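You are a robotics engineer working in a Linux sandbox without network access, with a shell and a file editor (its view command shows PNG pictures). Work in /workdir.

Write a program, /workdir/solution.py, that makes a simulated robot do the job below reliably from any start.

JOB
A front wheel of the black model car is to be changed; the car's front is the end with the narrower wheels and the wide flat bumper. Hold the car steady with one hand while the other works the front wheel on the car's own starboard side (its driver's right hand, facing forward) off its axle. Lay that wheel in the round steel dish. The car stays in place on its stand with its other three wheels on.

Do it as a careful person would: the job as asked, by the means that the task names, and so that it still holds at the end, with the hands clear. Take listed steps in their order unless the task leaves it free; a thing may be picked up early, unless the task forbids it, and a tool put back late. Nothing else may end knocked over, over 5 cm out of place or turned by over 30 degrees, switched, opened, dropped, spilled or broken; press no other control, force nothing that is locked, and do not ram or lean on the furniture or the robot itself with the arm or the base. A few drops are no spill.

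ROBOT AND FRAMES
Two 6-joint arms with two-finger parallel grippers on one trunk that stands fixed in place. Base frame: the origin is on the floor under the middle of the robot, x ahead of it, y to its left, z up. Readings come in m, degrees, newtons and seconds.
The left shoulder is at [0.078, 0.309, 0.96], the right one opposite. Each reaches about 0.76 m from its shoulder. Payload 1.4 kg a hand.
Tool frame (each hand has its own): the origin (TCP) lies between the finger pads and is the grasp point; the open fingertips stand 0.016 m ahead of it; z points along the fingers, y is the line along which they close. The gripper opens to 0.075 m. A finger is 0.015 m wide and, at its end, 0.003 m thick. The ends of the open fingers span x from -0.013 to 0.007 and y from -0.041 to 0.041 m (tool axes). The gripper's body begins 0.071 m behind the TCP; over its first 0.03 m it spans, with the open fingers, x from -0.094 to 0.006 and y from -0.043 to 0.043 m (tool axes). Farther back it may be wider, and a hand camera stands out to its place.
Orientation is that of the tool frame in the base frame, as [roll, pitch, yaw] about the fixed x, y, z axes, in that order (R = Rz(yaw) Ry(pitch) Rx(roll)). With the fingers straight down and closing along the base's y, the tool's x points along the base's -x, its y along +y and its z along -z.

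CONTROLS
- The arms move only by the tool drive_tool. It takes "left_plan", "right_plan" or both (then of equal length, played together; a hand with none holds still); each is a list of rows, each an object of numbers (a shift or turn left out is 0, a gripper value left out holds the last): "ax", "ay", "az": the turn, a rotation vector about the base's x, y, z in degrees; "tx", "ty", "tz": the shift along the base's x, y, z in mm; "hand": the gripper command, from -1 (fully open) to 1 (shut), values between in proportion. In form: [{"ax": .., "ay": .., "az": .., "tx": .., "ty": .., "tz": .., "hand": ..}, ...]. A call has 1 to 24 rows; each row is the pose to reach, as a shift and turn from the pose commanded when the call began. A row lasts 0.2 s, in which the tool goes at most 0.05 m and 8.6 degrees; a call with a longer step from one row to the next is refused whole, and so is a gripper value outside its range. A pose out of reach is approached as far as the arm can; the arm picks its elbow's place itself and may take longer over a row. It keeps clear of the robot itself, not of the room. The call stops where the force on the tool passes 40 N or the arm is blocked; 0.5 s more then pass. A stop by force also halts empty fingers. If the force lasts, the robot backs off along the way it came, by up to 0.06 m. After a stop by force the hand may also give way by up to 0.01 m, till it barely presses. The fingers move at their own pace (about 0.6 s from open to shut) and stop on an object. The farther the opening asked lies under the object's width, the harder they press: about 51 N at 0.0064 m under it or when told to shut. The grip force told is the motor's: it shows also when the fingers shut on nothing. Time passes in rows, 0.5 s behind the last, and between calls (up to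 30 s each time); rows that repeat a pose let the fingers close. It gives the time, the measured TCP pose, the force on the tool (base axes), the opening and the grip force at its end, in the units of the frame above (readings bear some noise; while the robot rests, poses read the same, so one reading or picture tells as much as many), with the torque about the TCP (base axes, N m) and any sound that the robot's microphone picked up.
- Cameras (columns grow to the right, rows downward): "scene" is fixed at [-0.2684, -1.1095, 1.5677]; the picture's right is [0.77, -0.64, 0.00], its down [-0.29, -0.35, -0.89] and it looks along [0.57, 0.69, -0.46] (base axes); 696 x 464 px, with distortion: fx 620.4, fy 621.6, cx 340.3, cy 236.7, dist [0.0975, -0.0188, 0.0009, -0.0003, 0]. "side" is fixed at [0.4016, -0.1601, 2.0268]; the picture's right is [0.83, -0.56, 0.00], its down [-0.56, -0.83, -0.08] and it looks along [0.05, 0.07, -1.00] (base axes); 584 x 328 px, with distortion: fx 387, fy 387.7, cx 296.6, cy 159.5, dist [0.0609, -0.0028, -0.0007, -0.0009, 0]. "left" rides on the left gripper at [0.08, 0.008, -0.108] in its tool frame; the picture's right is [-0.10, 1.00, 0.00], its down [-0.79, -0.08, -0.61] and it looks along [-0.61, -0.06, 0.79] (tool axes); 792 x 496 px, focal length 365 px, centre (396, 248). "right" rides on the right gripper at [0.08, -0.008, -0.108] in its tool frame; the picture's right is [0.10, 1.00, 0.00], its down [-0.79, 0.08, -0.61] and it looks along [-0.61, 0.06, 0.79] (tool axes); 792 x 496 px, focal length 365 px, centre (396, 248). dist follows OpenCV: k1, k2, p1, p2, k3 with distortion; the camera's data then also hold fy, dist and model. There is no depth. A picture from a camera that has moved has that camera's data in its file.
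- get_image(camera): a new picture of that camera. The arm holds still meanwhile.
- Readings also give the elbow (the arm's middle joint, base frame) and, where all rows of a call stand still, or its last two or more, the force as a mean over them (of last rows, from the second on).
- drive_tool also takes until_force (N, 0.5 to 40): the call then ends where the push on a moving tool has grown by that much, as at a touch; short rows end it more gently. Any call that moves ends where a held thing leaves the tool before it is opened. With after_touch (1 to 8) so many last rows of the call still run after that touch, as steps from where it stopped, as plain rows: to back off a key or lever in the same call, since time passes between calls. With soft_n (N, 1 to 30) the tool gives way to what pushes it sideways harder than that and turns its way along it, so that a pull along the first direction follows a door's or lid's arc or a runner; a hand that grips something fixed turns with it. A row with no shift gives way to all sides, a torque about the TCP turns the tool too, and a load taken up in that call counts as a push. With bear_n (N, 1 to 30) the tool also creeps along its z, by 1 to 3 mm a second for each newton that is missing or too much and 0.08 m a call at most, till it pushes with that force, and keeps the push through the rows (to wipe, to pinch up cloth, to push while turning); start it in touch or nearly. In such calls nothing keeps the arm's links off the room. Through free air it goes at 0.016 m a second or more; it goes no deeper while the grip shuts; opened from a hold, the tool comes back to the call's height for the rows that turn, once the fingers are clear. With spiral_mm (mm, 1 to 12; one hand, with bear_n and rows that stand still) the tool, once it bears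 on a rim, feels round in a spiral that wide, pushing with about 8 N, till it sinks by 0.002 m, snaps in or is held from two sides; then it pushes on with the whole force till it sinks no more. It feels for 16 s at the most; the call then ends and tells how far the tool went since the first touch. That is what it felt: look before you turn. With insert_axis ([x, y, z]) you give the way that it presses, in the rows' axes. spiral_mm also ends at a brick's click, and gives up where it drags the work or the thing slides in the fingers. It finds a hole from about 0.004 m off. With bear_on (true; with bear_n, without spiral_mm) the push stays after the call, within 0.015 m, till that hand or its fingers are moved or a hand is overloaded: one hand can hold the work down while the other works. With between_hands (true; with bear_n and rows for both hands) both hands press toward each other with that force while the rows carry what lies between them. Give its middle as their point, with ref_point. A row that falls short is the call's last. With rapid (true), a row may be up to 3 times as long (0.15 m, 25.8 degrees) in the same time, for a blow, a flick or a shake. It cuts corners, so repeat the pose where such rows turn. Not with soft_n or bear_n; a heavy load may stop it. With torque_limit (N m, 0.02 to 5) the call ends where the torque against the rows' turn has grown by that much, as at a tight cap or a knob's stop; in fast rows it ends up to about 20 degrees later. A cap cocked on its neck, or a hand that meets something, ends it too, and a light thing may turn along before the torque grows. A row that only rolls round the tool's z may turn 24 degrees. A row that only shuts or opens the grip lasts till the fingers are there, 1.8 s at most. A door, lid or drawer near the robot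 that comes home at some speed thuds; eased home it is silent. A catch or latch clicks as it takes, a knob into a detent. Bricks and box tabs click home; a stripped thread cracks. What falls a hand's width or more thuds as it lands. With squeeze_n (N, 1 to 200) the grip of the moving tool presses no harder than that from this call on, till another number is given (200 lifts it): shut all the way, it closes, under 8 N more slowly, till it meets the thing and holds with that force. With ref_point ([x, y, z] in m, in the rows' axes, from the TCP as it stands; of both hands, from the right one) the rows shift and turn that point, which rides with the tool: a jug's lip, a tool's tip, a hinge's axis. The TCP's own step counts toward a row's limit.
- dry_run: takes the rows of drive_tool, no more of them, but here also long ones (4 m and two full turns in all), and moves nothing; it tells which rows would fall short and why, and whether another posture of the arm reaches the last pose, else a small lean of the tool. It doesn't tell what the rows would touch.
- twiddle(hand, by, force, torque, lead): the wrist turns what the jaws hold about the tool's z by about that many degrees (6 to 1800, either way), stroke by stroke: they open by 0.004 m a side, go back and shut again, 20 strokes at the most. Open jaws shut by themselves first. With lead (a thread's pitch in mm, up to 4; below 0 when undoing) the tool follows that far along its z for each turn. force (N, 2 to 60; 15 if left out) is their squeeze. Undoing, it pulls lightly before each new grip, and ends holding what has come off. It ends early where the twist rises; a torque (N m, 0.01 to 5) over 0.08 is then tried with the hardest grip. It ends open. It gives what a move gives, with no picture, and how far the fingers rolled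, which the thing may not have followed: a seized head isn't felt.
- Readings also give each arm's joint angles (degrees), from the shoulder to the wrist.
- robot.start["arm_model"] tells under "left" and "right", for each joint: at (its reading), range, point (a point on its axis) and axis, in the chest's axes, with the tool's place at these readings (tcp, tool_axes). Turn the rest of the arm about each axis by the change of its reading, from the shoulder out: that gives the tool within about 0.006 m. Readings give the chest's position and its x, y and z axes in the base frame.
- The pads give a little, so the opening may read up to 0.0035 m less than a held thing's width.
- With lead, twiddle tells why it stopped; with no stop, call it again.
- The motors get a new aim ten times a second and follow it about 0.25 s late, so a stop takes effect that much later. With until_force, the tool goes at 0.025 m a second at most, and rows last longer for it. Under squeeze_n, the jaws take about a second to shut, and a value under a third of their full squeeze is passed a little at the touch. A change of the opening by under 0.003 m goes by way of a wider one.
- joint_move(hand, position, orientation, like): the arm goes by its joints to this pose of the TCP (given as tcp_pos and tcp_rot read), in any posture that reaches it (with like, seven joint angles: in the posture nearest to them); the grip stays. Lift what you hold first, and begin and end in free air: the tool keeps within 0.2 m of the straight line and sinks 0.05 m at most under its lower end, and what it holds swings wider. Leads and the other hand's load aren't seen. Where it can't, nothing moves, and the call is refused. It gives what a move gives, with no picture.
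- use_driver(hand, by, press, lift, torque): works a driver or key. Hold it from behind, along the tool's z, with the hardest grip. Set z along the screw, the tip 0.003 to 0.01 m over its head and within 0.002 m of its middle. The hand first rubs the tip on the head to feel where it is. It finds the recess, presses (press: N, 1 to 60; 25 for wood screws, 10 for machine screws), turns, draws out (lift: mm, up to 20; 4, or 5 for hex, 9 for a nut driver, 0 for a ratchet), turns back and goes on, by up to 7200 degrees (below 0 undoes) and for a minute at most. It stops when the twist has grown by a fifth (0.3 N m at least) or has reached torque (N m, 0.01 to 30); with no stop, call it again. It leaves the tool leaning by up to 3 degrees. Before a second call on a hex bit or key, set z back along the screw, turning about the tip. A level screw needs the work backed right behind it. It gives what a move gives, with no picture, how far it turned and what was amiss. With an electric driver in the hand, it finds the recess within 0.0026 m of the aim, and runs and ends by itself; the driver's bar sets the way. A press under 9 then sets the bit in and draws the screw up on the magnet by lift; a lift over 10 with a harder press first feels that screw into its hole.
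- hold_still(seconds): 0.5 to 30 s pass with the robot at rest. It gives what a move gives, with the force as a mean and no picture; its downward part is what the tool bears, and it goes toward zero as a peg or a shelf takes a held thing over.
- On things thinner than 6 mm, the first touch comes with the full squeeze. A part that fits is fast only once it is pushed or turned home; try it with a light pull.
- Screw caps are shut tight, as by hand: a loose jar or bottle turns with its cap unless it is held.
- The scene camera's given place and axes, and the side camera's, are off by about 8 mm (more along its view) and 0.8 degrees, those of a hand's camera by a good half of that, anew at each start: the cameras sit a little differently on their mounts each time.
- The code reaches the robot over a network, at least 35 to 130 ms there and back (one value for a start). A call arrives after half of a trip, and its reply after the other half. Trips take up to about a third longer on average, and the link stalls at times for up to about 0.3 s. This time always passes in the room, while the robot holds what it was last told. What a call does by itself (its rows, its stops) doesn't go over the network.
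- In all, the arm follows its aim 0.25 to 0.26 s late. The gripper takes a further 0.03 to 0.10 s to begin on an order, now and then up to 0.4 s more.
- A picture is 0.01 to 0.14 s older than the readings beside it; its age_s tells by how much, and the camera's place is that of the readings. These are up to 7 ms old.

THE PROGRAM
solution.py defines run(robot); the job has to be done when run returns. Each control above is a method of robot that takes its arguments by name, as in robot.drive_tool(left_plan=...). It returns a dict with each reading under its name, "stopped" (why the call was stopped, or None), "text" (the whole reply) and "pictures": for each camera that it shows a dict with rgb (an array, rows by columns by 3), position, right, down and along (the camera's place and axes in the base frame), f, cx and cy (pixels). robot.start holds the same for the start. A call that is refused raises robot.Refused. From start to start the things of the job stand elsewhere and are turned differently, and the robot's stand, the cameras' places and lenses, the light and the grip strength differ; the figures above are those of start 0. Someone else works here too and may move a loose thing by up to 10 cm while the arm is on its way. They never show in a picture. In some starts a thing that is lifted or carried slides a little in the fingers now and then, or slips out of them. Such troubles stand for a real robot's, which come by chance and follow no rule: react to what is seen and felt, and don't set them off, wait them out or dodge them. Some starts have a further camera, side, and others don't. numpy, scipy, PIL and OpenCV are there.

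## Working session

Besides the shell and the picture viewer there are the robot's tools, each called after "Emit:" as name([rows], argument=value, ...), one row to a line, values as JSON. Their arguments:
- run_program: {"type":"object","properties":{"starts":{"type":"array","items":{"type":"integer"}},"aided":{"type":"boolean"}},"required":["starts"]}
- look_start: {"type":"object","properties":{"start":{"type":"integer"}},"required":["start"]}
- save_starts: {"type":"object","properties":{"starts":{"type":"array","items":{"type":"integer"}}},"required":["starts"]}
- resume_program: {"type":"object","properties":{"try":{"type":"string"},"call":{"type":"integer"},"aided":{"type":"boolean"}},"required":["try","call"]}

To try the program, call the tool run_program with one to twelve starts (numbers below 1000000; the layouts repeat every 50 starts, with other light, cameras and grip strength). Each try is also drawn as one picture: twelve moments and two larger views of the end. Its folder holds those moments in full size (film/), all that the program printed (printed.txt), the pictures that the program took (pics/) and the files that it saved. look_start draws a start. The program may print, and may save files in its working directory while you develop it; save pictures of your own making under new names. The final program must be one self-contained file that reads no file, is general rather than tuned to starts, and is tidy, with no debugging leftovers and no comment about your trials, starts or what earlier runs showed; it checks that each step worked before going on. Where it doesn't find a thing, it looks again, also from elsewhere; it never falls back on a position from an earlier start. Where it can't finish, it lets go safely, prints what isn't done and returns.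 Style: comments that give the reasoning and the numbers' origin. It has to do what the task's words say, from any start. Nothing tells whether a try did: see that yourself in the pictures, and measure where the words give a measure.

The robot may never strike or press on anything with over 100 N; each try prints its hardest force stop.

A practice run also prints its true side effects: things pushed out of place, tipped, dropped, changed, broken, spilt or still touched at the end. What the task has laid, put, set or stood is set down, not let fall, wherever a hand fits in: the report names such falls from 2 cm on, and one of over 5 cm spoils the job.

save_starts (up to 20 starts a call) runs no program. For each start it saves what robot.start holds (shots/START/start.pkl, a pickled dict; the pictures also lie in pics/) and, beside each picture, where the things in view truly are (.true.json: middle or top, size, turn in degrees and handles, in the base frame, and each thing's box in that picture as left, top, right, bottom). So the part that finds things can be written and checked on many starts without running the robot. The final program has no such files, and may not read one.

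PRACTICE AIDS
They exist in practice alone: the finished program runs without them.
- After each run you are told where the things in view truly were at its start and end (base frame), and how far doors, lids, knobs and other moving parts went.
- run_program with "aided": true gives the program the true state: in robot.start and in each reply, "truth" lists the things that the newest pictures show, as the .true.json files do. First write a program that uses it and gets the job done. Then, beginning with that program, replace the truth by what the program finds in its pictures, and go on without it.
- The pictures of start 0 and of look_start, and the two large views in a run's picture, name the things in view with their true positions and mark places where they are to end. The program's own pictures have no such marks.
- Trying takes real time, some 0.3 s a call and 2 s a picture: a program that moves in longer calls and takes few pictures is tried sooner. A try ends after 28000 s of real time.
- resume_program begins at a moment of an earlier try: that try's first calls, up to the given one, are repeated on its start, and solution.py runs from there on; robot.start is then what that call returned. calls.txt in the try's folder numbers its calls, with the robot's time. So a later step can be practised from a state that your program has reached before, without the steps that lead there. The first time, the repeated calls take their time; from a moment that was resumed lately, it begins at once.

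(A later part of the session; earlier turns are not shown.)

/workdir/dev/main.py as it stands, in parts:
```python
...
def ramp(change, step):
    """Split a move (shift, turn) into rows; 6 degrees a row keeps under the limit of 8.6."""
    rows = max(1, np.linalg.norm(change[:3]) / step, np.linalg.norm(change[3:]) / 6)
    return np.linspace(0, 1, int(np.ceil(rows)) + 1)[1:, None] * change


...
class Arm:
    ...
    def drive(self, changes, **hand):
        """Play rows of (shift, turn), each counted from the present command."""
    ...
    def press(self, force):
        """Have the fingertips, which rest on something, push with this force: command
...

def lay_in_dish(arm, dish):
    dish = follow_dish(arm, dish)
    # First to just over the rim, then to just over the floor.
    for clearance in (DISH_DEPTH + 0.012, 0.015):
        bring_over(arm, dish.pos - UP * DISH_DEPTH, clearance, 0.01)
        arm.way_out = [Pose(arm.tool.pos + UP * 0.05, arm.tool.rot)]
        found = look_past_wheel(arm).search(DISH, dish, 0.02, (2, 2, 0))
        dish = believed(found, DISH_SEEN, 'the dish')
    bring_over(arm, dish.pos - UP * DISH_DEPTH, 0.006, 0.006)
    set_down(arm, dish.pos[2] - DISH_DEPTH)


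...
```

```bash
cd /workdir; cat > dev/ed.py <<'E'
class Ed:
    def __init__(s,p='/workdir/dev/main.py'): s.p=p; s.s=open(p).read()
    def rep(s,a,b):
        assert s.s.count(a)==1,(s.s.count(a),a); s.s=s.s.replace(a,b)
    def between(s,a,b,new):
        i=s.s.index(a); j=s.s.index(b,i) if b else len(s.s); s.s=s.s[:i]+new+s.s[j:]
    def save(s): open(s.p,'w').write(s.s)
E
python - <<'E'
import sys; sys.path.insert(0,'dev')
from ed import Ed
e=Ed()
e.rep("""        try:
            self.drive(ramp(self.lean - before, 0.012))
        except Setback:
            if np.linalg.norm(force) < 12:
                raise
            self.press(0.8 * force)
""","""        self.drive(ramp(self.lean - before, 0.012))
""")
e.rep("np.abs(give).max() / 6.7","np.abs(give).max() / 5.6")
e.rep("[7.5, -2.2, -15]","[4.5, -1.5, -15]")
e.save()
E
cat dev/main.py dev/harness.py > solution.py; grep -h -v "find_car\|calibrate" runs/019_start63/notes.txt | sed -n '/pull_wheel/,$p' | cut -c1-190 | sed 's/lay_in_dish/lid/'; grep -h "#.*  \(CAR\|WHEEL\|LOOSE\)\|set_down WHEEL" runs/019*/notes.txt | cut -c1-150
```

```text
48.5 r pull_wheel/nudge d[-5, 0, 0] -> [0.4626, 0.0088, 0.9175] F[2.7, 2.3, -0.3] w0.0690 q[47, 25, 0, 126, -45, 130, 36] 
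49.2 r pull_wheel/nudge d[-5, 0, 0] -> [0.4622, 0.009, 0.9178] F[8.7, 5.1, 0.3] w0.0690 q[48, 25, 0, 127, -45, 130, 36] 
49.9 r pull_wheel/nudge d[-5, 0, 0] -> [0.4537, 0.0074, 0.9159] F[4.1, 3.0, 0.3] w0.0690 q[48, 24, 0, 128, -45, 131, 36] pop
51.4 r travel d[-37, -1, 4] -> [0.4152, 0.0054, 0.9122] F[3.6, 2.5, -1.2] w0.0690 q[53, 20, 0, 134, -44, 136, 38] 
53.3 l withdraw/back_out/press d[13, -12, 74] -> [0.5732, 0.0268, 0.9336] F[-9.9, 5.8, -2.7] w0.0000 q[32, 49, 0, 50, 47, 91, -52] 
54.8 l withdraw/back_out/travel d[-17, 0, 61] -> [0.5559, 0.0298, 0.9763] F[-4.4, 3.1, -3.8] w0.0000 q[32, 48, 0, 43, 58, 90, -52] 
56.7 l withdraw/back_out/travel d[-31, 7, 95] -> [0.5268, 0.0334, 1.0717] F[-4.9, 3.4, -4.8] w0.0000 q[34, 39, 0, 37, 66, 91, -52] 
57.9 r withdraw/back_out/travel d[2, 1, 58] -> [0.4137, 0.0037, 0.9664] F[0.8, -1.4, -4.8] w0.0690 q[53, 10, 0, 131, -32, 135, 38] 
59.5 l withdraw/grip d[0, 0, 0] -> [0.5249, 0.0347, 1.081] F[-5.2, 2.7, -3.9] w0.0749 q[34, 38, 0, 37, 66, 91, -52] 
65.3 r lid/follow_dish/bring_over/travel d[250, -384, 24] -> [0.6638, -0.3765, 1.0003] F[-13.6, 0.1, -5.0] w0.0690 q[0, 54, 0, 34, 62, 103, -110] 
    #14 lid/follow_dish/look_past_wheel WHEEL [ 0.6674 -0.379   0.9918] 0.82 d[-1. -2.  0.] r[-112.6   33.    74.4]
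    #14 lid/follow_dish/look_past_wheel DISH [ 0.7016 -0.3595  0.9229] 0.85 d[10. 25.  7.] r[-0.5  1.3  0. ]
67.8 r lid/bring_over/travel d[25, 19, -26] -> [0.6884, -0.3605, 0.9691] F[3.0, -0.7, 0.8] w0.0690 q[2, 53, 0, 44, 47, 104, -112] 
    #15 lid/look_past_wheel WHEEL [ 0.6929 -0.3631  0.9603] 0.80 d[ 0. -0. -1.] r[-116.8   29.7   71. ]
    #15 lid/look_past_wheel DISH [ 0.6995 -0.3534  0.9078] 0.81 d[ -2.   6. -15.] r[-1.4 -0.4  0. ]
70.0 r lid/bring_over/travel d[0, 9, -36] -> [0.6891, -0.3525, 0.9453] F[3.8, -0.6, 1.3] w0.0690 q[2, 55, 0, 45, 46, 104, -112] 
    #16 lid/look_past_wheel WHEEL [ 0.6934 -0.3552  0.9362] 0.78 d[ 0. -0. -0.] r[-117.    29.9   74.5]
    #16 lid/look_past_wheel DISH [ 0.6978 -0.3522  0.9061] 0.81 d[-2.  1. -2.] r[-0.8 -1.7 -0. ]
72.4 r lid/bring_over/travel d[-2, 3, -23] -> [0.6882, -0.3485, 0.9217] F[4.9, 0.0, 1.3] w0.0690 q[3, 58, 0, 44, 47, 104, -112] 
73.1 r lid/set_down/nudge d[0, 0, -5] -> [0.6878, -0.3485, 0.9176] F[0.8, -0.8, 1.1] w0.0690 q[3, 58, 0, 45, 47, 104, -112] 
73.9 r lid/set_down/nudge d[0, 0, -5] -> [0.6901, -0.3493, 0.9161] F[13.3, 1.0, 5.2] w0.0690 q[3, 58, 0, 45, 45, 104, -112] 
74.7 r lid/set_down/nudge d[0, 0, -5] -> [0.6907, -0.3498, 0.9155] F[3.0, 0.4, 4.1] w0.0690 q[3, 58, 0, 46, 44, 104, -112] 
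76.0 r lid/set_down/grip d[0, 0, 0] -> [0.6924, -0.3495, 0.9177] F[2.1, -0.1, 3.1] w0.0749 q[3, 58, 0, 46, 44, 104, -112] 
77.9 r lid/set_down/travel d[-22, 9, 55] -> [0.6683, -0.3397, 0.9492] F[13.6, 1.4, 2.6] w0.0749 q[4, 52, 0, 49, 50, 104, -111] 
    #17 lid/set_down WHEEL [ 0.6738 -0.3483  0.9366] 0.28 d[ 2. -6. -3.] r[-122.8   44.1   71.9]
79.3 r withdraw/grip d[0, 0, 0] -> [0.6683, -0.3395, 0.9488] F[6.8, 0.8, 0.5] w0.0749 q[4, 52, 0, 49, 50, 104, -111] 
80.7 r withdraw/back_out/travel d[-28, -1, 64] -> [0.6405, -0.3399, 1.0131] F[10.4, -0.2, 3.3] w0.0749 q[4, 42, 0, 52, 54, 105, -111] 
81.9 l withdraw/grip d[0, 0, 0] -> [0.5249, 0.0342, 1.0815] F[-2.6, 1.2, -0.9] w0.0749 q[34, 39, 0, 37, 66, 91, -52] 
86.7 r find_dish/stand_by/travel d[-310, -60, 97] -> [0.3308, -0.4003, 1.1178] F[5.0, -0.6, 4.7] w0.0749 q[-22, -3, 0, 76, 81, 83, -16] 
    #18 find_dish DISH [ 0.6978 -0.3849  0.9123] 0.88 d[98. 39. -3.] r[-2.1 -2.   0. ]
    #18 find_dish WHEEL [ 0.7103 -0.3854  0.8919] 0.63 d[13. -0. -9.] r[-1.3 92.  -1.3]
    #18 find_dish LOOSE_WHEEL [ 0.6901 -0.3851  0.9152] 0.87 d[-8. -0. 14.] r[-2.3 85.8 -2.2]
89.8 r withdraw/grip d[0, 0, 0] -> [0.3305, -0.4005, 1.1175] F[3.5, 0.2, 2.5] w0.0749 q[-22, -3, 0, 76, 81, 83, -16] 
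90.9 l withdraw/grip d[0, 0, 0] -> [0.525, 0.0341, 1.0816] F[-2.3, 1.1, -2.6] w0.0749 q[34, 39, 0, 37, 66, 91, -52] 
    #4  CAR [ 0.5242 -0.0396  0.9102] 0.42 d[-5.  2. 30.] r[-1.2  1.7  1.6]
    #17 lay_in_dish/set_down WHEEL [ 0.6418 -0.3633  0.9253] 0.27 d[ 1. -2. -1.] r[-113.3   40.1   89.6]
    #4  CAR [0.5362 0.0068 0.8983] 0.41 d[11. -8. 25.] r[1.2 2.6 1.7]
    #17 lay_in_dish/set_down WHEEL [ 0.6137 -0.396   0.9223] 0.27 d[ 1. -0. -1.] r[-115.2   53.9   78.9]
    #4  CAR [ 0.4331 -0.0922  0.896 ] 0.44 d[11.  2. 10.] r[0.5 3.5 2.5]
    #17 lay_in_dish/set_down WHEEL [ 0.5149 -0.4605  0.9295] 0.35 d[ 1. -7.  3.] r[-88.8  74.5  77.3]
    #4  CAR [0.4934 0.0108 0.9208] 0.47 d[17. 27. 15.] r[0.8 0.6 1.1]
    #17 lay_in_dish/set_down WHEEL [ 0.6738 -0.3483  0.9366] 0.28 d[ 2. -6. -3.] r[-122.8   44.1   71.9]
    #4  CAR [0.445  0.0143 0.913 ] 0.48 d[ 8. 12. 14.] r[0.4 0.3 3.4]
    #17 lay_in_dish/set_down WHEEL [ 0.476  -0.3649  0.93  ] 0.28 d[ 2. -6. -0.] r[-94.1  63.4  87.3]
    #4  CAR [ 0.5335 -0.0959  0.8825] 0.43 d[ -7. -13.   7.] r[-1.2  2.3  5. ]
    #15  CAR [ 0.5299 -0.0986  0.886 ] 0.44 d[-12. -16.   9.] r[-1.6  1.   4.3]
```

Emit:
run_program(starts=[91,141,191,97], aided=true)

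```text
start 91: the program ran to its end; ended at 121 s after 91 calls; force stops 0; side effects: none; picture: runs/020_start91/film.png
truly, at the start (base frame, m): model car middle [0.634, 0.019, 0.936], turned -90.0 degrees; right front axle middle [0.522, -0.098, 0.896], turned to -0.0 degrees (shut 0.0, open 360.0); steel parts dish middle [0.655, -0.466, 0.871], turned 108.0 degrees; front wheel middle [0.528, -0.097, 0.896], turned -86.0 degrees; right steering knuckle middle [0.534, -0.097, 0.896], turned to 0.0 degrees (shut -14.0, open 14.0); pliers middle [0.546, -0.227, 0.857], turned -153.0 degrees; rear wheel middle [0.512, 0.194, 0.901], turned -86.0 degrees; right rear battery strap middle [0.543, 0.083, 0.896], turned -90.0 degrees; pack A connector middle [0.543, 0.034, 0.907], turned to -0.0 degrees (shut 0.0, open 40.0); pliers handle middle [0.539, -0.258, 0.858], turned to 0.0 degrees (shut 0.0, open 32.0); right battery plug middle [0.544, 0.01, 0.907], turned 3.0 degrees; battery pack middle [0.538, 0.048, 0.9], turned -87.0 degrees; red battery lead middle [0.544, -0.021, 0.908]; right front battery strap middle [0.549, -0.01, 0.895], turned -90.0 degrees; right body post middle [0.585, -0.145, 0.909], turned to -0.0 degrees (shut -90.0, open 90.0); black battery lead middle [0.55, -0.021, 0.909]
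truly, at the end (base frame, m): model car middle [0.635, 0.016, 0.936], turned -90.0 degrees; steel parts dish middle [0.655, -0.466, 0.871], turned 108.0 degrees; front wheel middle [0.529, -0.102, 0.896], turned -77.0 degrees; red battery lead middle [0.545, -0.025, 0.907]; black battery lead middle [0.551, -0.025, 0.909]; body clip middle [0.582, -0.15, 0.914], turned -65.0 degrees; right front battery strap middle [0.549, -0.014, 0.895], turned -90.0 degrees; right body post middle [0.586, -0.148, 0.909], turned to -0.0 degrees (shut -90.0, open 90.0); right battery plug middle [0.545, 0.006, 0.907], turned 4.0 degrees; pack A connector middle [0.543, 0.031, 0.907], turned to -0.0 degrees (shut 0.0, open 40.0); battery pack middle [0.538, 0.045, 0.9], turned -86.0 degrees; pliers middle [0.546, -0.227, 0.857], turned -153.0 degrees; pliers handle middle [0.539, -0.258, 0.858], turned to 0.0 degrees (shut 0.0, open 32.0); right rear battery strap middle [0.543, 0.079, 0.896], turned -90.0 degrees; cooling fan middle [0.622, 0.032, 0.916], turned to 0.0 degrees (shut 0.0, open 360.0); body clip middle [0.675, -0.14, 0.914], turned -144.0 degrees
truly, parts that move: right front axle turns from 0 (shut) to 360 (open) degrees: -0 at the start, -0.4 to 9.2 on the way, 9.2 at the end; right steering knuckle turns from -14 (shut) to 14 (open) degrees: 0 at the start, -0.7 to 9.1 on the way, 9.1 at the end; pack A connector turns from 0 (shut) to 40 (open) degrees: -0 at the start, -0 to -0 on the way, -0 at the end; pliers handle turns from 0 (shut) to 32 (open) degrees: 0 at the start, 0 to 0 on the way, 0 at the end; right body post turns from -90 (shut) to 90 (open) degrees: -0 at the start, -0 to -0 on the way, -0 at the end; spur gear turns from 0 (shut) to 360 (open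) degrees: 0 at the start, -17.3 to 0 on the way, -17.3 at the end; pinion gear turns from 0 (shut) to 360 (open) degrees: -0 at the start, -0 to 53.4 on the way, 53.4 at the end; car power switch slides from 0 (shut) to 4 (open) mm: 0 at the start, 0 to 0 on the way, 0 at the end
Setback: the wheel did not come off its axle
!! 108.3 left press_deck/press [] stopped in row 2 (left hand): the arm was blocked (hand on something outside); the commanded pose is now the measured one None
Setback: the left arm was stopped: stopped in row 2 (left hand): the arm was blocked (hand on something outside); the commanded pose is now the measured one

start 141: the program ran to its end; ended at 109 s after 81 calls; force stops 0; side effects: none; picture: runs/020_start141/film.png
truly, at the start (base frame, m): model car middle [0.634, 0.019, 0.936], turned -90.0 degrees; right front axle middle [0.522, -0.098, 0.896], turned to -0.0 degrees (shut 0.0, open 360.0); steel parts dish middle [0.655, -0.466, 0.871], turned 108.0 degrees; right rear axle middle [0.508, 0.194, 0.901], turned to -0.0 degrees (shut 0.0, open 360.0); rear wheel middle [0.512, 0.194, 0.901], turned -86.0 degrees; front wheel middle [0.528, -0.097, 0.896], turned -86.0 degrees; right steering knuckle middle [0.534, -0.097, 0.896], turned to 0.0 degrees (shut -14.0, open 14.0); right rear battery strap middle [0.543, 0.083, 0.896], turned -90.0 degrees; pack A connector middle [0.543, 0.034, 0.907], turned to -0.0 degrees (shut 0.0, open 40.0); pliers middle [0.546, -0.227, 0.857], turned -153.0 degrees; spur gear middle [0.568, 0.151, 0.906], turned to 0.0 degrees (shut 0.0, open 360.0); battery pack middle [0.538, 0.048, 0.9], turned -87.0 degrees; pinion gear middle [0.573, 0.118, 0.91], turned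 to -0.0 degrees (shut 0.0, open 360.0); right battery plug middle [0.544, 0.01, 0.907], turned 3.0 degrees; body clip middle [0.581, -0.146, 0.914], turned -65.0 degrees; right body post middle [0.585, -0.145, 0.909], turned to -0.0 degrees (shut -90.0, open 90.0)
truly, at the end (base frame, m): model car middle [0.634, 0.019, 0.936], turned -90.0 degrees; steel parts dish middle [0.655, -0.466, 0.871], turned 108.0 degrees; front wheel middle [0.528, -0.098, 0.896], turned -77.0 degrees; red battery lead middle [0.544, -0.021, 0.908]; black battery lead middle [0.55, -0.021, 0.909]; body clip middle [0.581, -0.146, 0.914], turned -65.0 degrees; right front battery strap middle [0.549, -0.01, 0.895], turned -90.0 degrees; right body post middle [0.586, -0.145, 0.909], turned to -0.0 degrees (shut -90.0, open 90.0); right battery plug middle [0.544, 0.01, 0.907], turned 4.0 degrees; pack A connector middle [0.543, 0.034, 0.907], turned to -0.0 degrees (shut 0.0, open 40.0); battery pack middle [0.538, 0.048, 0.9], turned -86.0 degrees; pliers middle [0.546, -0.227, 0.857], turned -153.0 degrees; pliers handle middle [0.539, -0.258, 0.858], turned to 0.0 degrees (shut 0.0, open 32.0); right rear battery strap middle [0.543, 0.082, 0.896], turned -90.0 degrees; cooling fan middle [0.622, 0.035, 0.916], turned to 0.0 degrees (shut 0.0, open 360.0); body clip middle [0.674, -0.137, 0.914], turned -144.0 degrees
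truly, parts that move: right front axle turns from 0 (shut) to 360 (open) degrees: -0 at the start, -0 to 0.9 on the way, 0.9 at the end; right rear axle turns from 0 (shut) to 360 (open) degrees: -0 at the start, -0 to 0.7 on the way, 0.7 at the end; right steering knuckle turns from -14 (shut) to 14 (open) degrees: 0 at the start, 0 to 9.2 on the way, 9.2 at the end; pack A connector turns from 0 (shut) to 40 (open) degrees: -0 at the start, -0 to -0 on the way, -0 at the end; spur gear turns from 0 (shut) to 360 (open) degrees: 0 at the start, -1.5 to 0 on the way, -1.5 at the end; pinion gear turns from 0 (shut) to 360 (open) degrees: -0 at the start, -0 to 5.2 on the way, 5.2 at the end; right body post turns from -90 (shut) to 90 (open) degrees: -0 at the start, -0 to -0 on the way, -0 at the end; pliers handle turns from 0 (shut) to 32 (open) degrees: 0 at the start, 0 to 0 on the way, 0 at the end
!! 43.8 left press_deck/press [] stopped in row 2 (left hand): the arm was blocked (hand on something outside); the commanded pose is now the measured one None
Setback: the left arm was stopped: stopped in row 2 (left hand): the arm was blocked (hand on something outside); the commanded pose is now the measured one
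!! 96.1 left press_deck/press [] stopped in row 3 (left hand): the arm was blocked (hand on something outside); the commanded pose is now the measured one None
Setback: the left arm was stopped: stopped in row 3 (left hand): the arm was blocked (hand on something outside); the commanded pose is now the measured one

start 191: the program ran to its end; ended at 124 s after 99 calls; force stops 0; side effects: none; picture: runs/020_start191/film.png
truly, at the start (base frame, m): model car middle [0.634, 0.019, 0.936], turned -90.0 degrees; right front axle middle [0.522, -0.098, 0.896], turned to -0.0 degrees (shut 0.0, open 360.0); steel parts dish middle [0.655, -0.466, 0.871], turned 108.0 degrees; right rear axle middle [0.508, 0.194, 0.901], turned to -0.0 degrees (shut 0.0, open 360.0); rear wheel middle [0.512, 0.194, 0.901], turned -86.0 degrees; right rear battery strap middle [0.543, 0.083, 0.896], turned -90.0 degrees; pack A connector middle [0.543, 0.034, 0.907], turned to -0.0 degrees (shut 0.0, open 40.0); spur gear middle [0.568, 0.151, 0.906], turned to 0.0 degrees (shut 0.0, open 360.0); battery pack middle [0.538, 0.048, 0.9], turned -87.0 degrees; pinion gear middle [0.573, 0.118, 0.91], turned to -0.0 degrees (shut 0.0, open 360.0); right battery plug middle [0.544, 0.01, 0.907], turned 3.0 degrees; front wheel middle [0.528, -0.097, 0.896], turned -86.0 degrees; red battery lead middle [0.544, -0.021, 0.908]; right front battery strap middle [0.549, -0.01, 0.895], turned -90.0 degrees; right steering knuckle middle [0.534, -0.097, 0.896], turned to 0.0 degrees (shut -14.0, open 14.0); black battery lead middle [0.55, -0.021, 0.909]
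truly, at the end (base frame, m): model car middle [0.634, 0.016, 0.936], turned -90.0 degrees; steel parts dish middle [0.655, -0.466, 0.871], turned 108.0 degrees; front wheel middle [0.528, -0.101, 0.896], turned -79.0 degrees; red battery lead middle [0.544, -0.024, 0.908]; black battery lead middle [0.55, -0.024, 0.909]; body clip middle [0.581, -0.149, 0.914], turned -65.0 degrees; right front battery strap middle [0.549, -0.013, 0.895], turned -90.0 degrees; right body post middle [0.586, -0.148, 0.909], turned to -0.0 degrees (shut -90.0, open 90.0); right battery plug middle [0.544, 0.007, 0.907], turned 4.0 degrees; pack A connector middle [0.543, 0.031, 0.907], turned to -0.0 degrees (shut 0.0, open 40.0); battery pack middle [0.538, 0.045, 0.9], turned -86.0 degrees; pliers middle [0.546, -0.227, 0.857], turned -153.0 degrees; pliers handle middle [0.539, -0.258, 0.858], turned to 0.0 degrees (shut 0.0, open 32.0); right rear battery strap middle [0.543, 0.08, 0.896], turned -90.0 degrees; body clip middle [0.674, -0.14, 0.914], turned -144.0 degrees; left body post middle [0.676, -0.144, 0.909], turned to 0.0 degrees (shut -90.0, open 90.0)
truly, parts that move: right front axle turns from 0 (shut) to 360 (open) degrees: -0 at the start, -3.3 to 2.1 on the way, 2.1 at the end; right rear axle turns from 0 (shut) to 360 (open) degrees: -0 at the start, -0 to 1.3 on the way, 1.3 at the end; pack A connector turns from 0 (shut) to 40 (open) degrees: -0 at the start, -0 to -0 on the way, -0 at the end; spur gear turns from 0 (shut) to 360 (open) degrees: 0 at the start, -2.7 to 0 on the way, -2.7 at the end; pinion gear turns from 0 (shut) to 360 (open) degrees: -0 at the start, -0 to 12.1 on the way, 12.1 at the end; right steering knuckle turns from -14 (shut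) to 14 (open) degrees: 0 at the start, 0 to 8.3 on the way, 7.4 at the end; right body post turns from -90 (shut) to 90 (open) degrees: -0 at the start, -0 to -0 on the way, -0 at the end; pliers handle turns from 0 (shut) to 32 (open) degrees: 0 at the start, 0 to 0 on the way, 0 at the end
Setback: the wheel did not come off its axle
!! 111.4 left press_deck/press [] stopped in row 2 (left hand): the arm was blocked (hand on something outside); the commanded pose is now the measured one None
Setback: the left arm was stopped: stopped in row 2 (left hand): the arm was blocked (hand on something outside); the commanded pose is now the measured one

start 97: the program ran to its end; ended at 108 s after 85 calls; force stops 0; side effects: none; picture: runs/020_start97/film.png
truly, at the start (base frame, m): model car middle [0.634, 0.069, 0.936], turned -90.0 degrees; right front axle middle [0.522, -0.048, 0.896], turned to -0.0 degrees (shut 0.0, open 360.0); steel parts dish middle [0.679, -0.482, 0.871], turned -85.0 degrees; front wheel middle [0.528, -0.047, 0.896], turned -86.0 degrees; pliers middle [0.546, -0.177, 0.857], turned -153.0 degrees; right steering knuckle middle [0.534, -0.047, 0.896], turned to 0.0 degrees (shut -14.0, open 14.0); pliers handle middle [0.539, -0.208, 0.858], turned to 0.0 degrees (shut 0.0, open 32.0); body clip middle [0.581, -0.096, 0.914], turned -65.0 degrees; right body post middle [0.585, -0.095, 0.909], turned to -0.0 degrees (shut -90.0, open 90.0); red battery lead middle [0.544, 0.029, 0.908]; black battery lead middle [0.55, 0.029, 0.909]; right front battery strap middle [0.549, 0.04, 0.895], turned -90.0 degrees; right battery plug middle [0.544, 0.06, 0.907], turned 3.0 degrees; pack A connector middle [0.543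, 0.084, 0.907], turned to -0.0 degrees (shut 0.0, open 40.0); rear wheel middle [0.512, 0.244, 0.901], turned -86.0 degrees; battery pack middle [0.538, 0.098, 0.9], turned -87.0 degrees
truly, at the end (base frame, m): model car middle [0.634, 0.068, 0.936], turned -90.0 degrees; right front axle middle [0.521, -0.049, 0.896], turned to -0.3 degrees (shut 0.0, open 360.0); steel parts dish middle [0.679, -0.482, 0.871], turned -84.0 degrees; right rear axle middle [0.509, 0.243, 0.901], turned to -0.3 degrees (shut 0.0, open 360.0); rear wheel middle [0.513, 0.243, 0.901], turned -87.0 degrees; right rear battery strap middle [0.543, 0.131, 0.896], turned -90.0 degrees; pack A connector middle [0.543, 0.083, 0.907], turned to -0.0 degrees (shut 0.0, open 40.0); right battery plug middle [0.544, 0.058, 0.907], turned 3.0 degrees; pinion gear middle [0.574, 0.167, 0.91], turned to -1.9 degrees (shut 0.0, open 360.0); battery pack middle [0.538, 0.097, 0.9], turned -87.0 degrees; spur gear middle [0.568, 0.2, 0.906], turned to 0.6 degrees (shut 0.0, open 360.0); red battery lead middle [0.544, 0.027, 0.908]; right front battery strap middle [0.548, 0.038, 0.895], turned -90.0 degrees; black battery lead middle [0.55, 0.027, 0.909]; cooling fan middle [0.622, 0.084, 0.916], turned to 0.0 degrees (shut 0.0, open 360.0); right steering knuckle middle [0.533, -0.048, 0.896], turned to 3.6 degrees (shut -14.0, open 14.0)
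truly, parts that move: right front axle turns from 0 (shut) to 360 (open) degrees: -0 at the start, -0.3 to 2.2 on the way, -0.3 at the end; right steering knuckle turns from -14 (shut) to 14 (open) degrees: 0 at the start, 0 to 3.6 on the way, 3.6 at the end; pliers handle turns from 0 (shut) to 32 (open) degrees: 0 at the start, 0 to 0 on the way, 0 at the end; right body post turns from -90 (shut) to 90 (open) degrees: -0 at the start, -0 to -0 on the way, 0 at the end; pack A connector turns from 0 (shut) to 40 (open) degrees: -0 at the start, -0 to -0 on the way, -0 at the end; spur gear turns from 0 (shut) to 360 (open) degrees: 0 at the start, 0 to 0.6 on the way, 0.6 at the end; pinion gear turns from 0 (shut) to 360 (open) degrees: -0 at the start, -1.9 to -0 on the way, -1.9 at the end; right rear axle turns from 0 (shut) to 360 (open) degrees: -0 at the start, -0.3 to -0 on the way, -0.3 at the end
Done
```

```bash
cd /workdir; for s in 141 191; do grep -v "find_car\|calib" runs/020_start$s/notes.txt | sed -n '/touch_deck\/travel/,/back_out\/travel/p' | cut -c1-170 | head -40 | grep -v "^.*find_dish"; echo; done | head -75; ls runs/020_start191/film
```

```text
29.9 l touch_deck/travel d[242, -165, -113] -> [0.5678, -0.0043, 0.9999] F[-10.1, 6.5, -2.9] w0.0000 q[34, 39, 0, 60, 35, 90, -53] 
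    #7 touch_deck NOSE [ 0.5335 -0.0983  0.8869] 0.56 d[ -7. -18.  14.] r[0.4 3.7 6. ]
31.7 l touch_deck/travel d[35, -43, -50] -> [0.6069, -0.0454, 0.9564] F[-6.2, 4.4, -0.5] w0.0000 q[36, 56, 0, 41, 36, 91, -52] 
    #8 touch_deck NOSE [ 0.5325 -0.1028  0.8898] 0.57 d[-1. -4.  3.] r[1.6 4.7 5.4]
34.1 l touch_deck/travel d[10, -17, -32] -> [0.6158, -0.0618, 0.92] F[-7.7, 7.0, -0.4] w0.0000 q[36, 61, 0, 40, 31, 92, -52] 
35.3 l touch_deck/travel d[1, -1, -13] -> [0.6191, -0.0648, 0.9163] F[5.3, -2.1, 1.6] w0.0000 q[36, 62, 0, 40, 29, 92, -52] 
36.9 l touch_deck/press_deck/press d[-21, 13, -50] -> [0.6213, -0.0665, 0.9142] F[2.6, -2.4, 6.7] w0.0000 q[36, 62, 0, 39, 29, 92, -52] 
    #9 touch_deck/press_deck CHASSIS [ 0.5313 -0.096   0.8909] 0.37 d[-1.  7.  1.] r[0.5 1.6 5.4]
38.4 r grip_wheel/settle/travel d[21, 2, 1] -> [0.4963, -0.1017, 0.8943] F[-4.6, -0.5, -0.8] w0.0749 q[28, 23, 0, 139, -59, 107, 28] 
    #10 grip_wheel WHEEL [ 0.5363 -0.099   0.8949] 0.61 d[-1. -1.  0.] r[-1.  -0.   4.2]
39.6 r grip_wheel/settle/travel d[15, 1, 1] -> [0.5116, -0.1004, 0.895] F[-4.7, -1.6, 1.5] w0.0749 q[27, 25, 0, 136, -57, 106, 28] 
    #11 grip_wheel WHEEL [ 0.5361 -0.0989  0.8948] 0.61 d[-0.  0. -0.] r[-0.3  0.7  5.2]
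40.8 r grip_wheel/settle/travel d[14, 1, 0] -> [0.5248, -0.0993, 0.8944] F[-4.4, -1.5, 0.7] w0.0749 q[26, 27, 0, 133, -56, 105, 28] 
    #12 grip_wheel WHEEL [ 0.5369 -0.0989  0.8954] 0.60 d[1. 0. 1.] r[-0.2  0.6  4.8]
42.4 r grip_wheel/grip d[0, 0, 0] -> [0.5256, -0.1001, 0.8944] F[-3.9, -0.9, 0.5] w0.0686 q[26, 27, 0, 133, -56, 105, 28] 
43.8 l press_deck/press d[-3, 8, -21] -> [0.6319, -0.0687, 0.9197] F[4.8, -4.5, 1.7] w0.0000 q[36, 63, 0, 39, 26, 92, -52] 
!! [] stopped in row 2 (left hand): the arm was blocked (hand on something outside); the commanded pose is now the measured one
45.2 r withdraw/grip d[0, 0, 0] -> [0.5251, -0.0994, 0.8946] F[0.4, -0.8, 0.1] w0.0749 q[26, 27, 0, 133, -56, 105, 28] 
46.4 r withdraw/back_out/travel d[-57, -4, 0] -> [0.469, -0.1046, 0.8893] F[3.5, 1.9, -3.3] w0.0749 q[30, 20, 0, 145, -61, 109, 29] 
78.2 l touch_deck/travel d[241, -165, -118] -> [0.5668, -0.0022, 1.0001] F[-1.0, 0.6, 0.5] w0.0000 q[34, 38, 0, 62, 34, 90, -53] 
    #18 touch_deck NOSE [ 0.5327 -0.0999  0.8866] 0.51 d[ -8. -20.  13.] r[-0.1  2.5  7.6]
80.3 l touch_deck/travel d[34, -44, -48] -> [0.6023, -0.0446, 0.9567] F[1.6, -0.8, 0.7] w0.0000 q[36, 54, 0, 43, 36, 91, -52] 
    #19 touch_deck NOSE [ 0.5331 -0.0999  0.8926] 0.53 d[ 0. -0.  6.] r[0.5 2.3 7.5]
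82.6 l touch_deck/travel d[14, -11, -26] -> [0.6166, -0.0562, 0.9305] F[-7.9, 5.2, -2.0] w0.0000 q[36, 60, 0, 40, 32, 91, -52] 
84.0 l touch_deck/travel d[-1, 0, -17] -> [0.6192, -0.0581, 0.917] F[8.1, -6.5, 2.7] w0.0000 q[36, 62, 0, 38, 32, 91, -52] 
85.6 l touch_deck/press_deck/press d[-21, 12, -49] -> [0.6194, -0.0583, 0.9145] F[-2.0, 1.9, 5.1] w0.0000 q[36, 62, 0, 39, 31, 92, -53] 
    #20 touch_deck/press_deck CHASSIS [ 0.5339 -0.1007  0.8872] 0.41 d[ 1. -1. -5.] r[0.9 0.6 6.5]
87.4 r grip_wheel/settle/travel d[19, 0, 0] -> [0.4963, -0.1036, 0.8941] F[-3.0, -1.1, 1.6] w0.0749 q[27, 23, 0, 140, -59, 106, 29] 
    #21 grip_wheel WHEEL [ 0.5361 -0.0997  0.8942] 0.62 d[-0.  0. -0.] r[ 0.3 -0.4  6.6]
88.5 r grip_wheel/settle/travel d[15, 2, 0] -> [0.5105, -0.1024, 0.8933] F[-3.5, -0.4, 2.5] w0.0749 q[26, 25, 0, 136, -58, 105, 28] 
    #22 grip_wheel WHEEL [ 0.5359 -0.0994  0.8946] 0.64 d[-0.  0.  0.] r[ 0.6 -0.7  7.1]
89.8 r grip_wheel/settle/travel d[14, 2, 1] -> [0.5261, -0.0994, 0.8955] F[-1.0, 0.4, -0.7] w0.0749 q[26, 27, 0, 133, -56, 104, 28] 
90.6 r grip_wheel/settle/nudge d[-1, -1, -1] -> [0.526, -0.0992, 0.8952] F[-1.5, -0.3, 0.6] w0.0749 q[26, 27, 0, 133, -56, 104, 28] 
91.3 r grip_wheel/settle/nudge d[-1, -1, 0] -> [0.5265, -0.1006, 0.8957] F[1.8, 2.7, 1.1] w0.0749 q[26, 27, 0, 133, -56, 104, 28] 
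92.1 r grip_wheel/settle/nudge d[-1, 0, -1] -> [0.5263, -0.1005, 0.8955] F[0.5, 0.8, 2.0] w0.0749 q[26, 27, 0, 133, -56, 104, 28] 
92.9 r grip_wheel/settle/nudge d[-1, 0, -1] -> [0.5249, -0.1007, 0.8944] F[0.8, 0.3, 1.1] w0.0749 q[26, 27, 0, 133, -57, 104, 28] 
    #23 grip_wheel WHEEL [ 0.5362 -0.0989  0.8946] 0.54 d[0. 1. 0.] r[ 0.8 -0.6  7.9]
94.5 r grip_wheel/grip d[0, 0, 0] -> [0.5249, -0.1, 0.8945] F[0.1, -0.3, 3.0] w0.0696 q[26, 27, 0, 133, -57, 104, 28] 
96.1 l press_deck/press d[-4, 9, -23] -> [0.6307, -0.0625, 0.9196] F[5.2, -4.0, 0.2] w0.0000 q[36, 63, 0, 39, 28, 92, -53] 
!! [] stopped in row 3 (left hand): the arm was blocked (hand on something outside); the commanded pose is now the measured one

30.7 l touch_deck/travel d[241, -168, -114] -> [0.5657, -0.0055, 0.9996] F[-8.2, 4.4, -2.9] w0.0000 q[35, 38, 0, 62, 34, 91, -53] 
    #7 touch_deck NOSE [ 0.5321 -0.0992  0.8878] 0.57 d[ -9. -16.  12.] r[-0.4  3.9  5.3]
32.9 l touch_deck/travel d[36, -43, -49] -> [0.6072, -0.0476, 0.9533] F[4.1, -2.5, 1.4] w0.0000 q[36, 55, 0, 43, 34, 91, -53] 
    #8 touch_deck NOSE [ 0.5314 -0.1037  0.8903] 0.61 d[-1. -4.  2.] r[-0.4  3.9  5.6]
35.4 l touch_deck/travel d[8, -15, -28] -> [0.6152, -0.0621, 0.9247] F[-4.5, 4.0, 0.4] w0.0000 q[36, 61, 0, 39, 32, 91, -52] 
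36.8 l touch_deck/travel d[1, -1, -17] -> [0.6179, -0.0651, 0.9161] F[-2.2, 1.8, 1.2] w0.0000 q[37, 62, 0, 40, 30, 92, -52] 
38.4 l touch_deck/press_deck/press d[-21, 13, -50] -> [0.6197, -0.0671, 0.9142] F[1.5, -1.3, 7.2] w0.0000 q[37, 62, 0, 39, 29, 92, -52] 
    #9 touch_deck/press_deck CHASSIS [ 0.5395 -0.1132  0.8857] 0.39 d[  8. -10.  -5.] r[-0.5  3.9  6.5]
40.1 r grip_wheel/settle/travel d[19, -2, 1] -> [0.496, -0.1018, 0.8956] F[-4.4, -1.3, 2.1] w0.0749 q[28, 23, 0, 139, -58, 108, 29] 
40.9 r grip_wheel/settle/nudge d[1, 0, -1] -> [0.4969, -0.1024, 0.8918] F[-4.1, -0.5, 2.4] w0.0749 q[28, 23, 0, 139, -58, 107, 29] 
41.6 r grip_wheel/settle/nudge d[0, 0, 2] -> [0.4974, -0.1023, 0.8923] F[0.2, 0.6, -1.3] w0.0749 q[28, 23, 0, 139, -58, 107, 29] 
42.3 r grip_wheel/settle/nudge d[0, 0, 1] -> [0.4969, -0.1019, 0.8915] F[-3.3, -1.3, -1.9] w0.0749 q[28, 23, 0, 139, -58, 107, 29] 
43.1 r grip_wheel/settle/nudge d[0, 0, 2] -> [0.497, -0.102, 0.8903] F[-0.4, 0.0, -2.9] w0.0749 q[28, 23, 0, 139, -57, 107, 29] 
    #10 grip_wheel WHEEL [ 0.5357 -0.0979  0.8943] 0.60 d[-2.  1.  0.] r[-0.2 -1.   5.1]
44.1 r grip_wheel/settle/travel d[-1, 1, 4] -> [0.4983, -0.1005, 0.8969] F[2.3, 1.0, 0.1] w0.0749 q[28, 23, 0, 139, -59, 107, 29] 
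44.8 r grip_wheel/settle/nudge d[-2, 0, -2] -> [0.4976, -0.1, 0.8966] F[2.2, 0.1, -1.8] w0.0749 q[28, 23, 0, 139, -59, 107, 29] 
45.6 r grip_wheel/settle/nudge d[-1, -1, -2] -> [0.496, -0.1008, 0.8946] F[2.9, 0.0, -1.8] w0.0749 q[28, 23, 0, 139, -59, 107, 29] 
    #11 grip_wheel WHEEL [ 0.5357 -0.0967  0.8948] 0.59 d[0. 1. 1.] r[-0.8  0.7  4.9]
46.7 r grip_wheel/settle/travel d[15, 2, 0] -> [0.5066, -0.1005, 0.8974] F[-3.7, -0.6, 1.1] w0.0749 q[28, 24, 0, 137, -58, 107, 29] 
47.5 r grip_wheel/settle/nudge d[3, 1, -2] -> [0.5094, -0.0988, 0.8955] F[-4.1, -1.3, 1.0] w0.0749 q[28, 25, 0, 136, -58, 107, 29] 
48.2 r grip_wheel/settle/nudge d[1, 0, 0] -> [0.5102, -0.0985, 0.8946] F[-4.0, -2.0, 2.8] w0.0749 q[27, 25, 0, 136, -58, 107, 29] 
    #12 grip_wheel WHEEL [ 0.5363 -0.0983  0.8951] 0.56 d[ 1. -2.  0.] r[1.8 1.2 5.7]
49.4 r grip_wheel/settle/travel d[15, -1, 0] -> [0.5259, -0.0988, 0.8963] F[-5.2, -1.2, 0.8] w0.0749 q[26, 27, 0, 132, -56, 106, 28] 
    #13 grip_wheel WHEEL [ 0.5367 -0.0991  0.8945] 0.48 d[ 0. -1. -1.] r[ 1.8 -1.2  4.6]
50.9 r grip_wheel/grip d[0, 0, 0] -> [0.526, -0.1002, 0.8946] F[-3.6, -1.1, 1.7] w0.0688 q[26, 27, 0, 132, -56, 106, 28] 
51.9 l press_deck/press d[-3, 9, -21] -> [0.625, -0.0666, 0.9132] F[3.7, -2.6, 9.3] w0.0000 q[36, 63, 0, 39, 29, 92, -52] 
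    #14 press_deck CHASSIS [ 0.5361 -0.107   0.8911] 0.41 d[-3.  6.  5.] r[-0.6  5.9  7.1]
53.2 r pull_wheel/nudge d[-5, 0, 0] -> [0.5251, -0.0989, 0.8951] F[5.5, 2.3, 0.4] w0.0688 q[26, 27, 0, 133, -57, 106, 28] 
54.0 r pull_wheel/nudge d[-5, 0, 0] -> [0.5231, -0.0979, 0.895] F[9.1, 3.4, -0.3] w0.0688 q[26, 27, 0, 133, -58, 106, 29] 
54.7 r pull_wheel/nudge d[-5, 0, 0] -> [0.518, -0.0975, 0.8953] F[9.2, 3.9, -0.6] w0.0688 q[27, 26, 0, 134, -58, 106, 29] 
55.5 r pull_wheel/nudge d[-5, 0, 0] -> [0.5136, -0.0968, 0.895] F[7.5, 3.0, 0.0] w0.0688 q[27, 26, 0, 135, -59, 106, 29] 
56.2 r pull_wheel/nudge d[-5, 0, 0] -> [0.5084, -0.0958, 0.8949] F[8.7, 3.2, 0.2] w0.0688 q[27, 25, 0, 136, -59, 106, 29] 
    #15 pull_wheel CHASSIS [ 0.5182 -0.099   0.8951] 0.44 d[-18.   8.   4.] r[-0.7  5.5  5.1]
58.1 r pull_wheel/settle/travel d[18, -4, 0] -> [0.5135, -0.0999, 0.8943] F[-7.6, -2.2, 3.2] w0.0688 q[27, 25, 0, 135, -58, 106, 28] 
00_0s.png
01_11s.png
02_23s.png
03_37s.png
04_47s.png
05_59s.png
06_65s.png
07_79s.png
08_93s.png
09_104s.png
10_116s.png
11_124s.png
```

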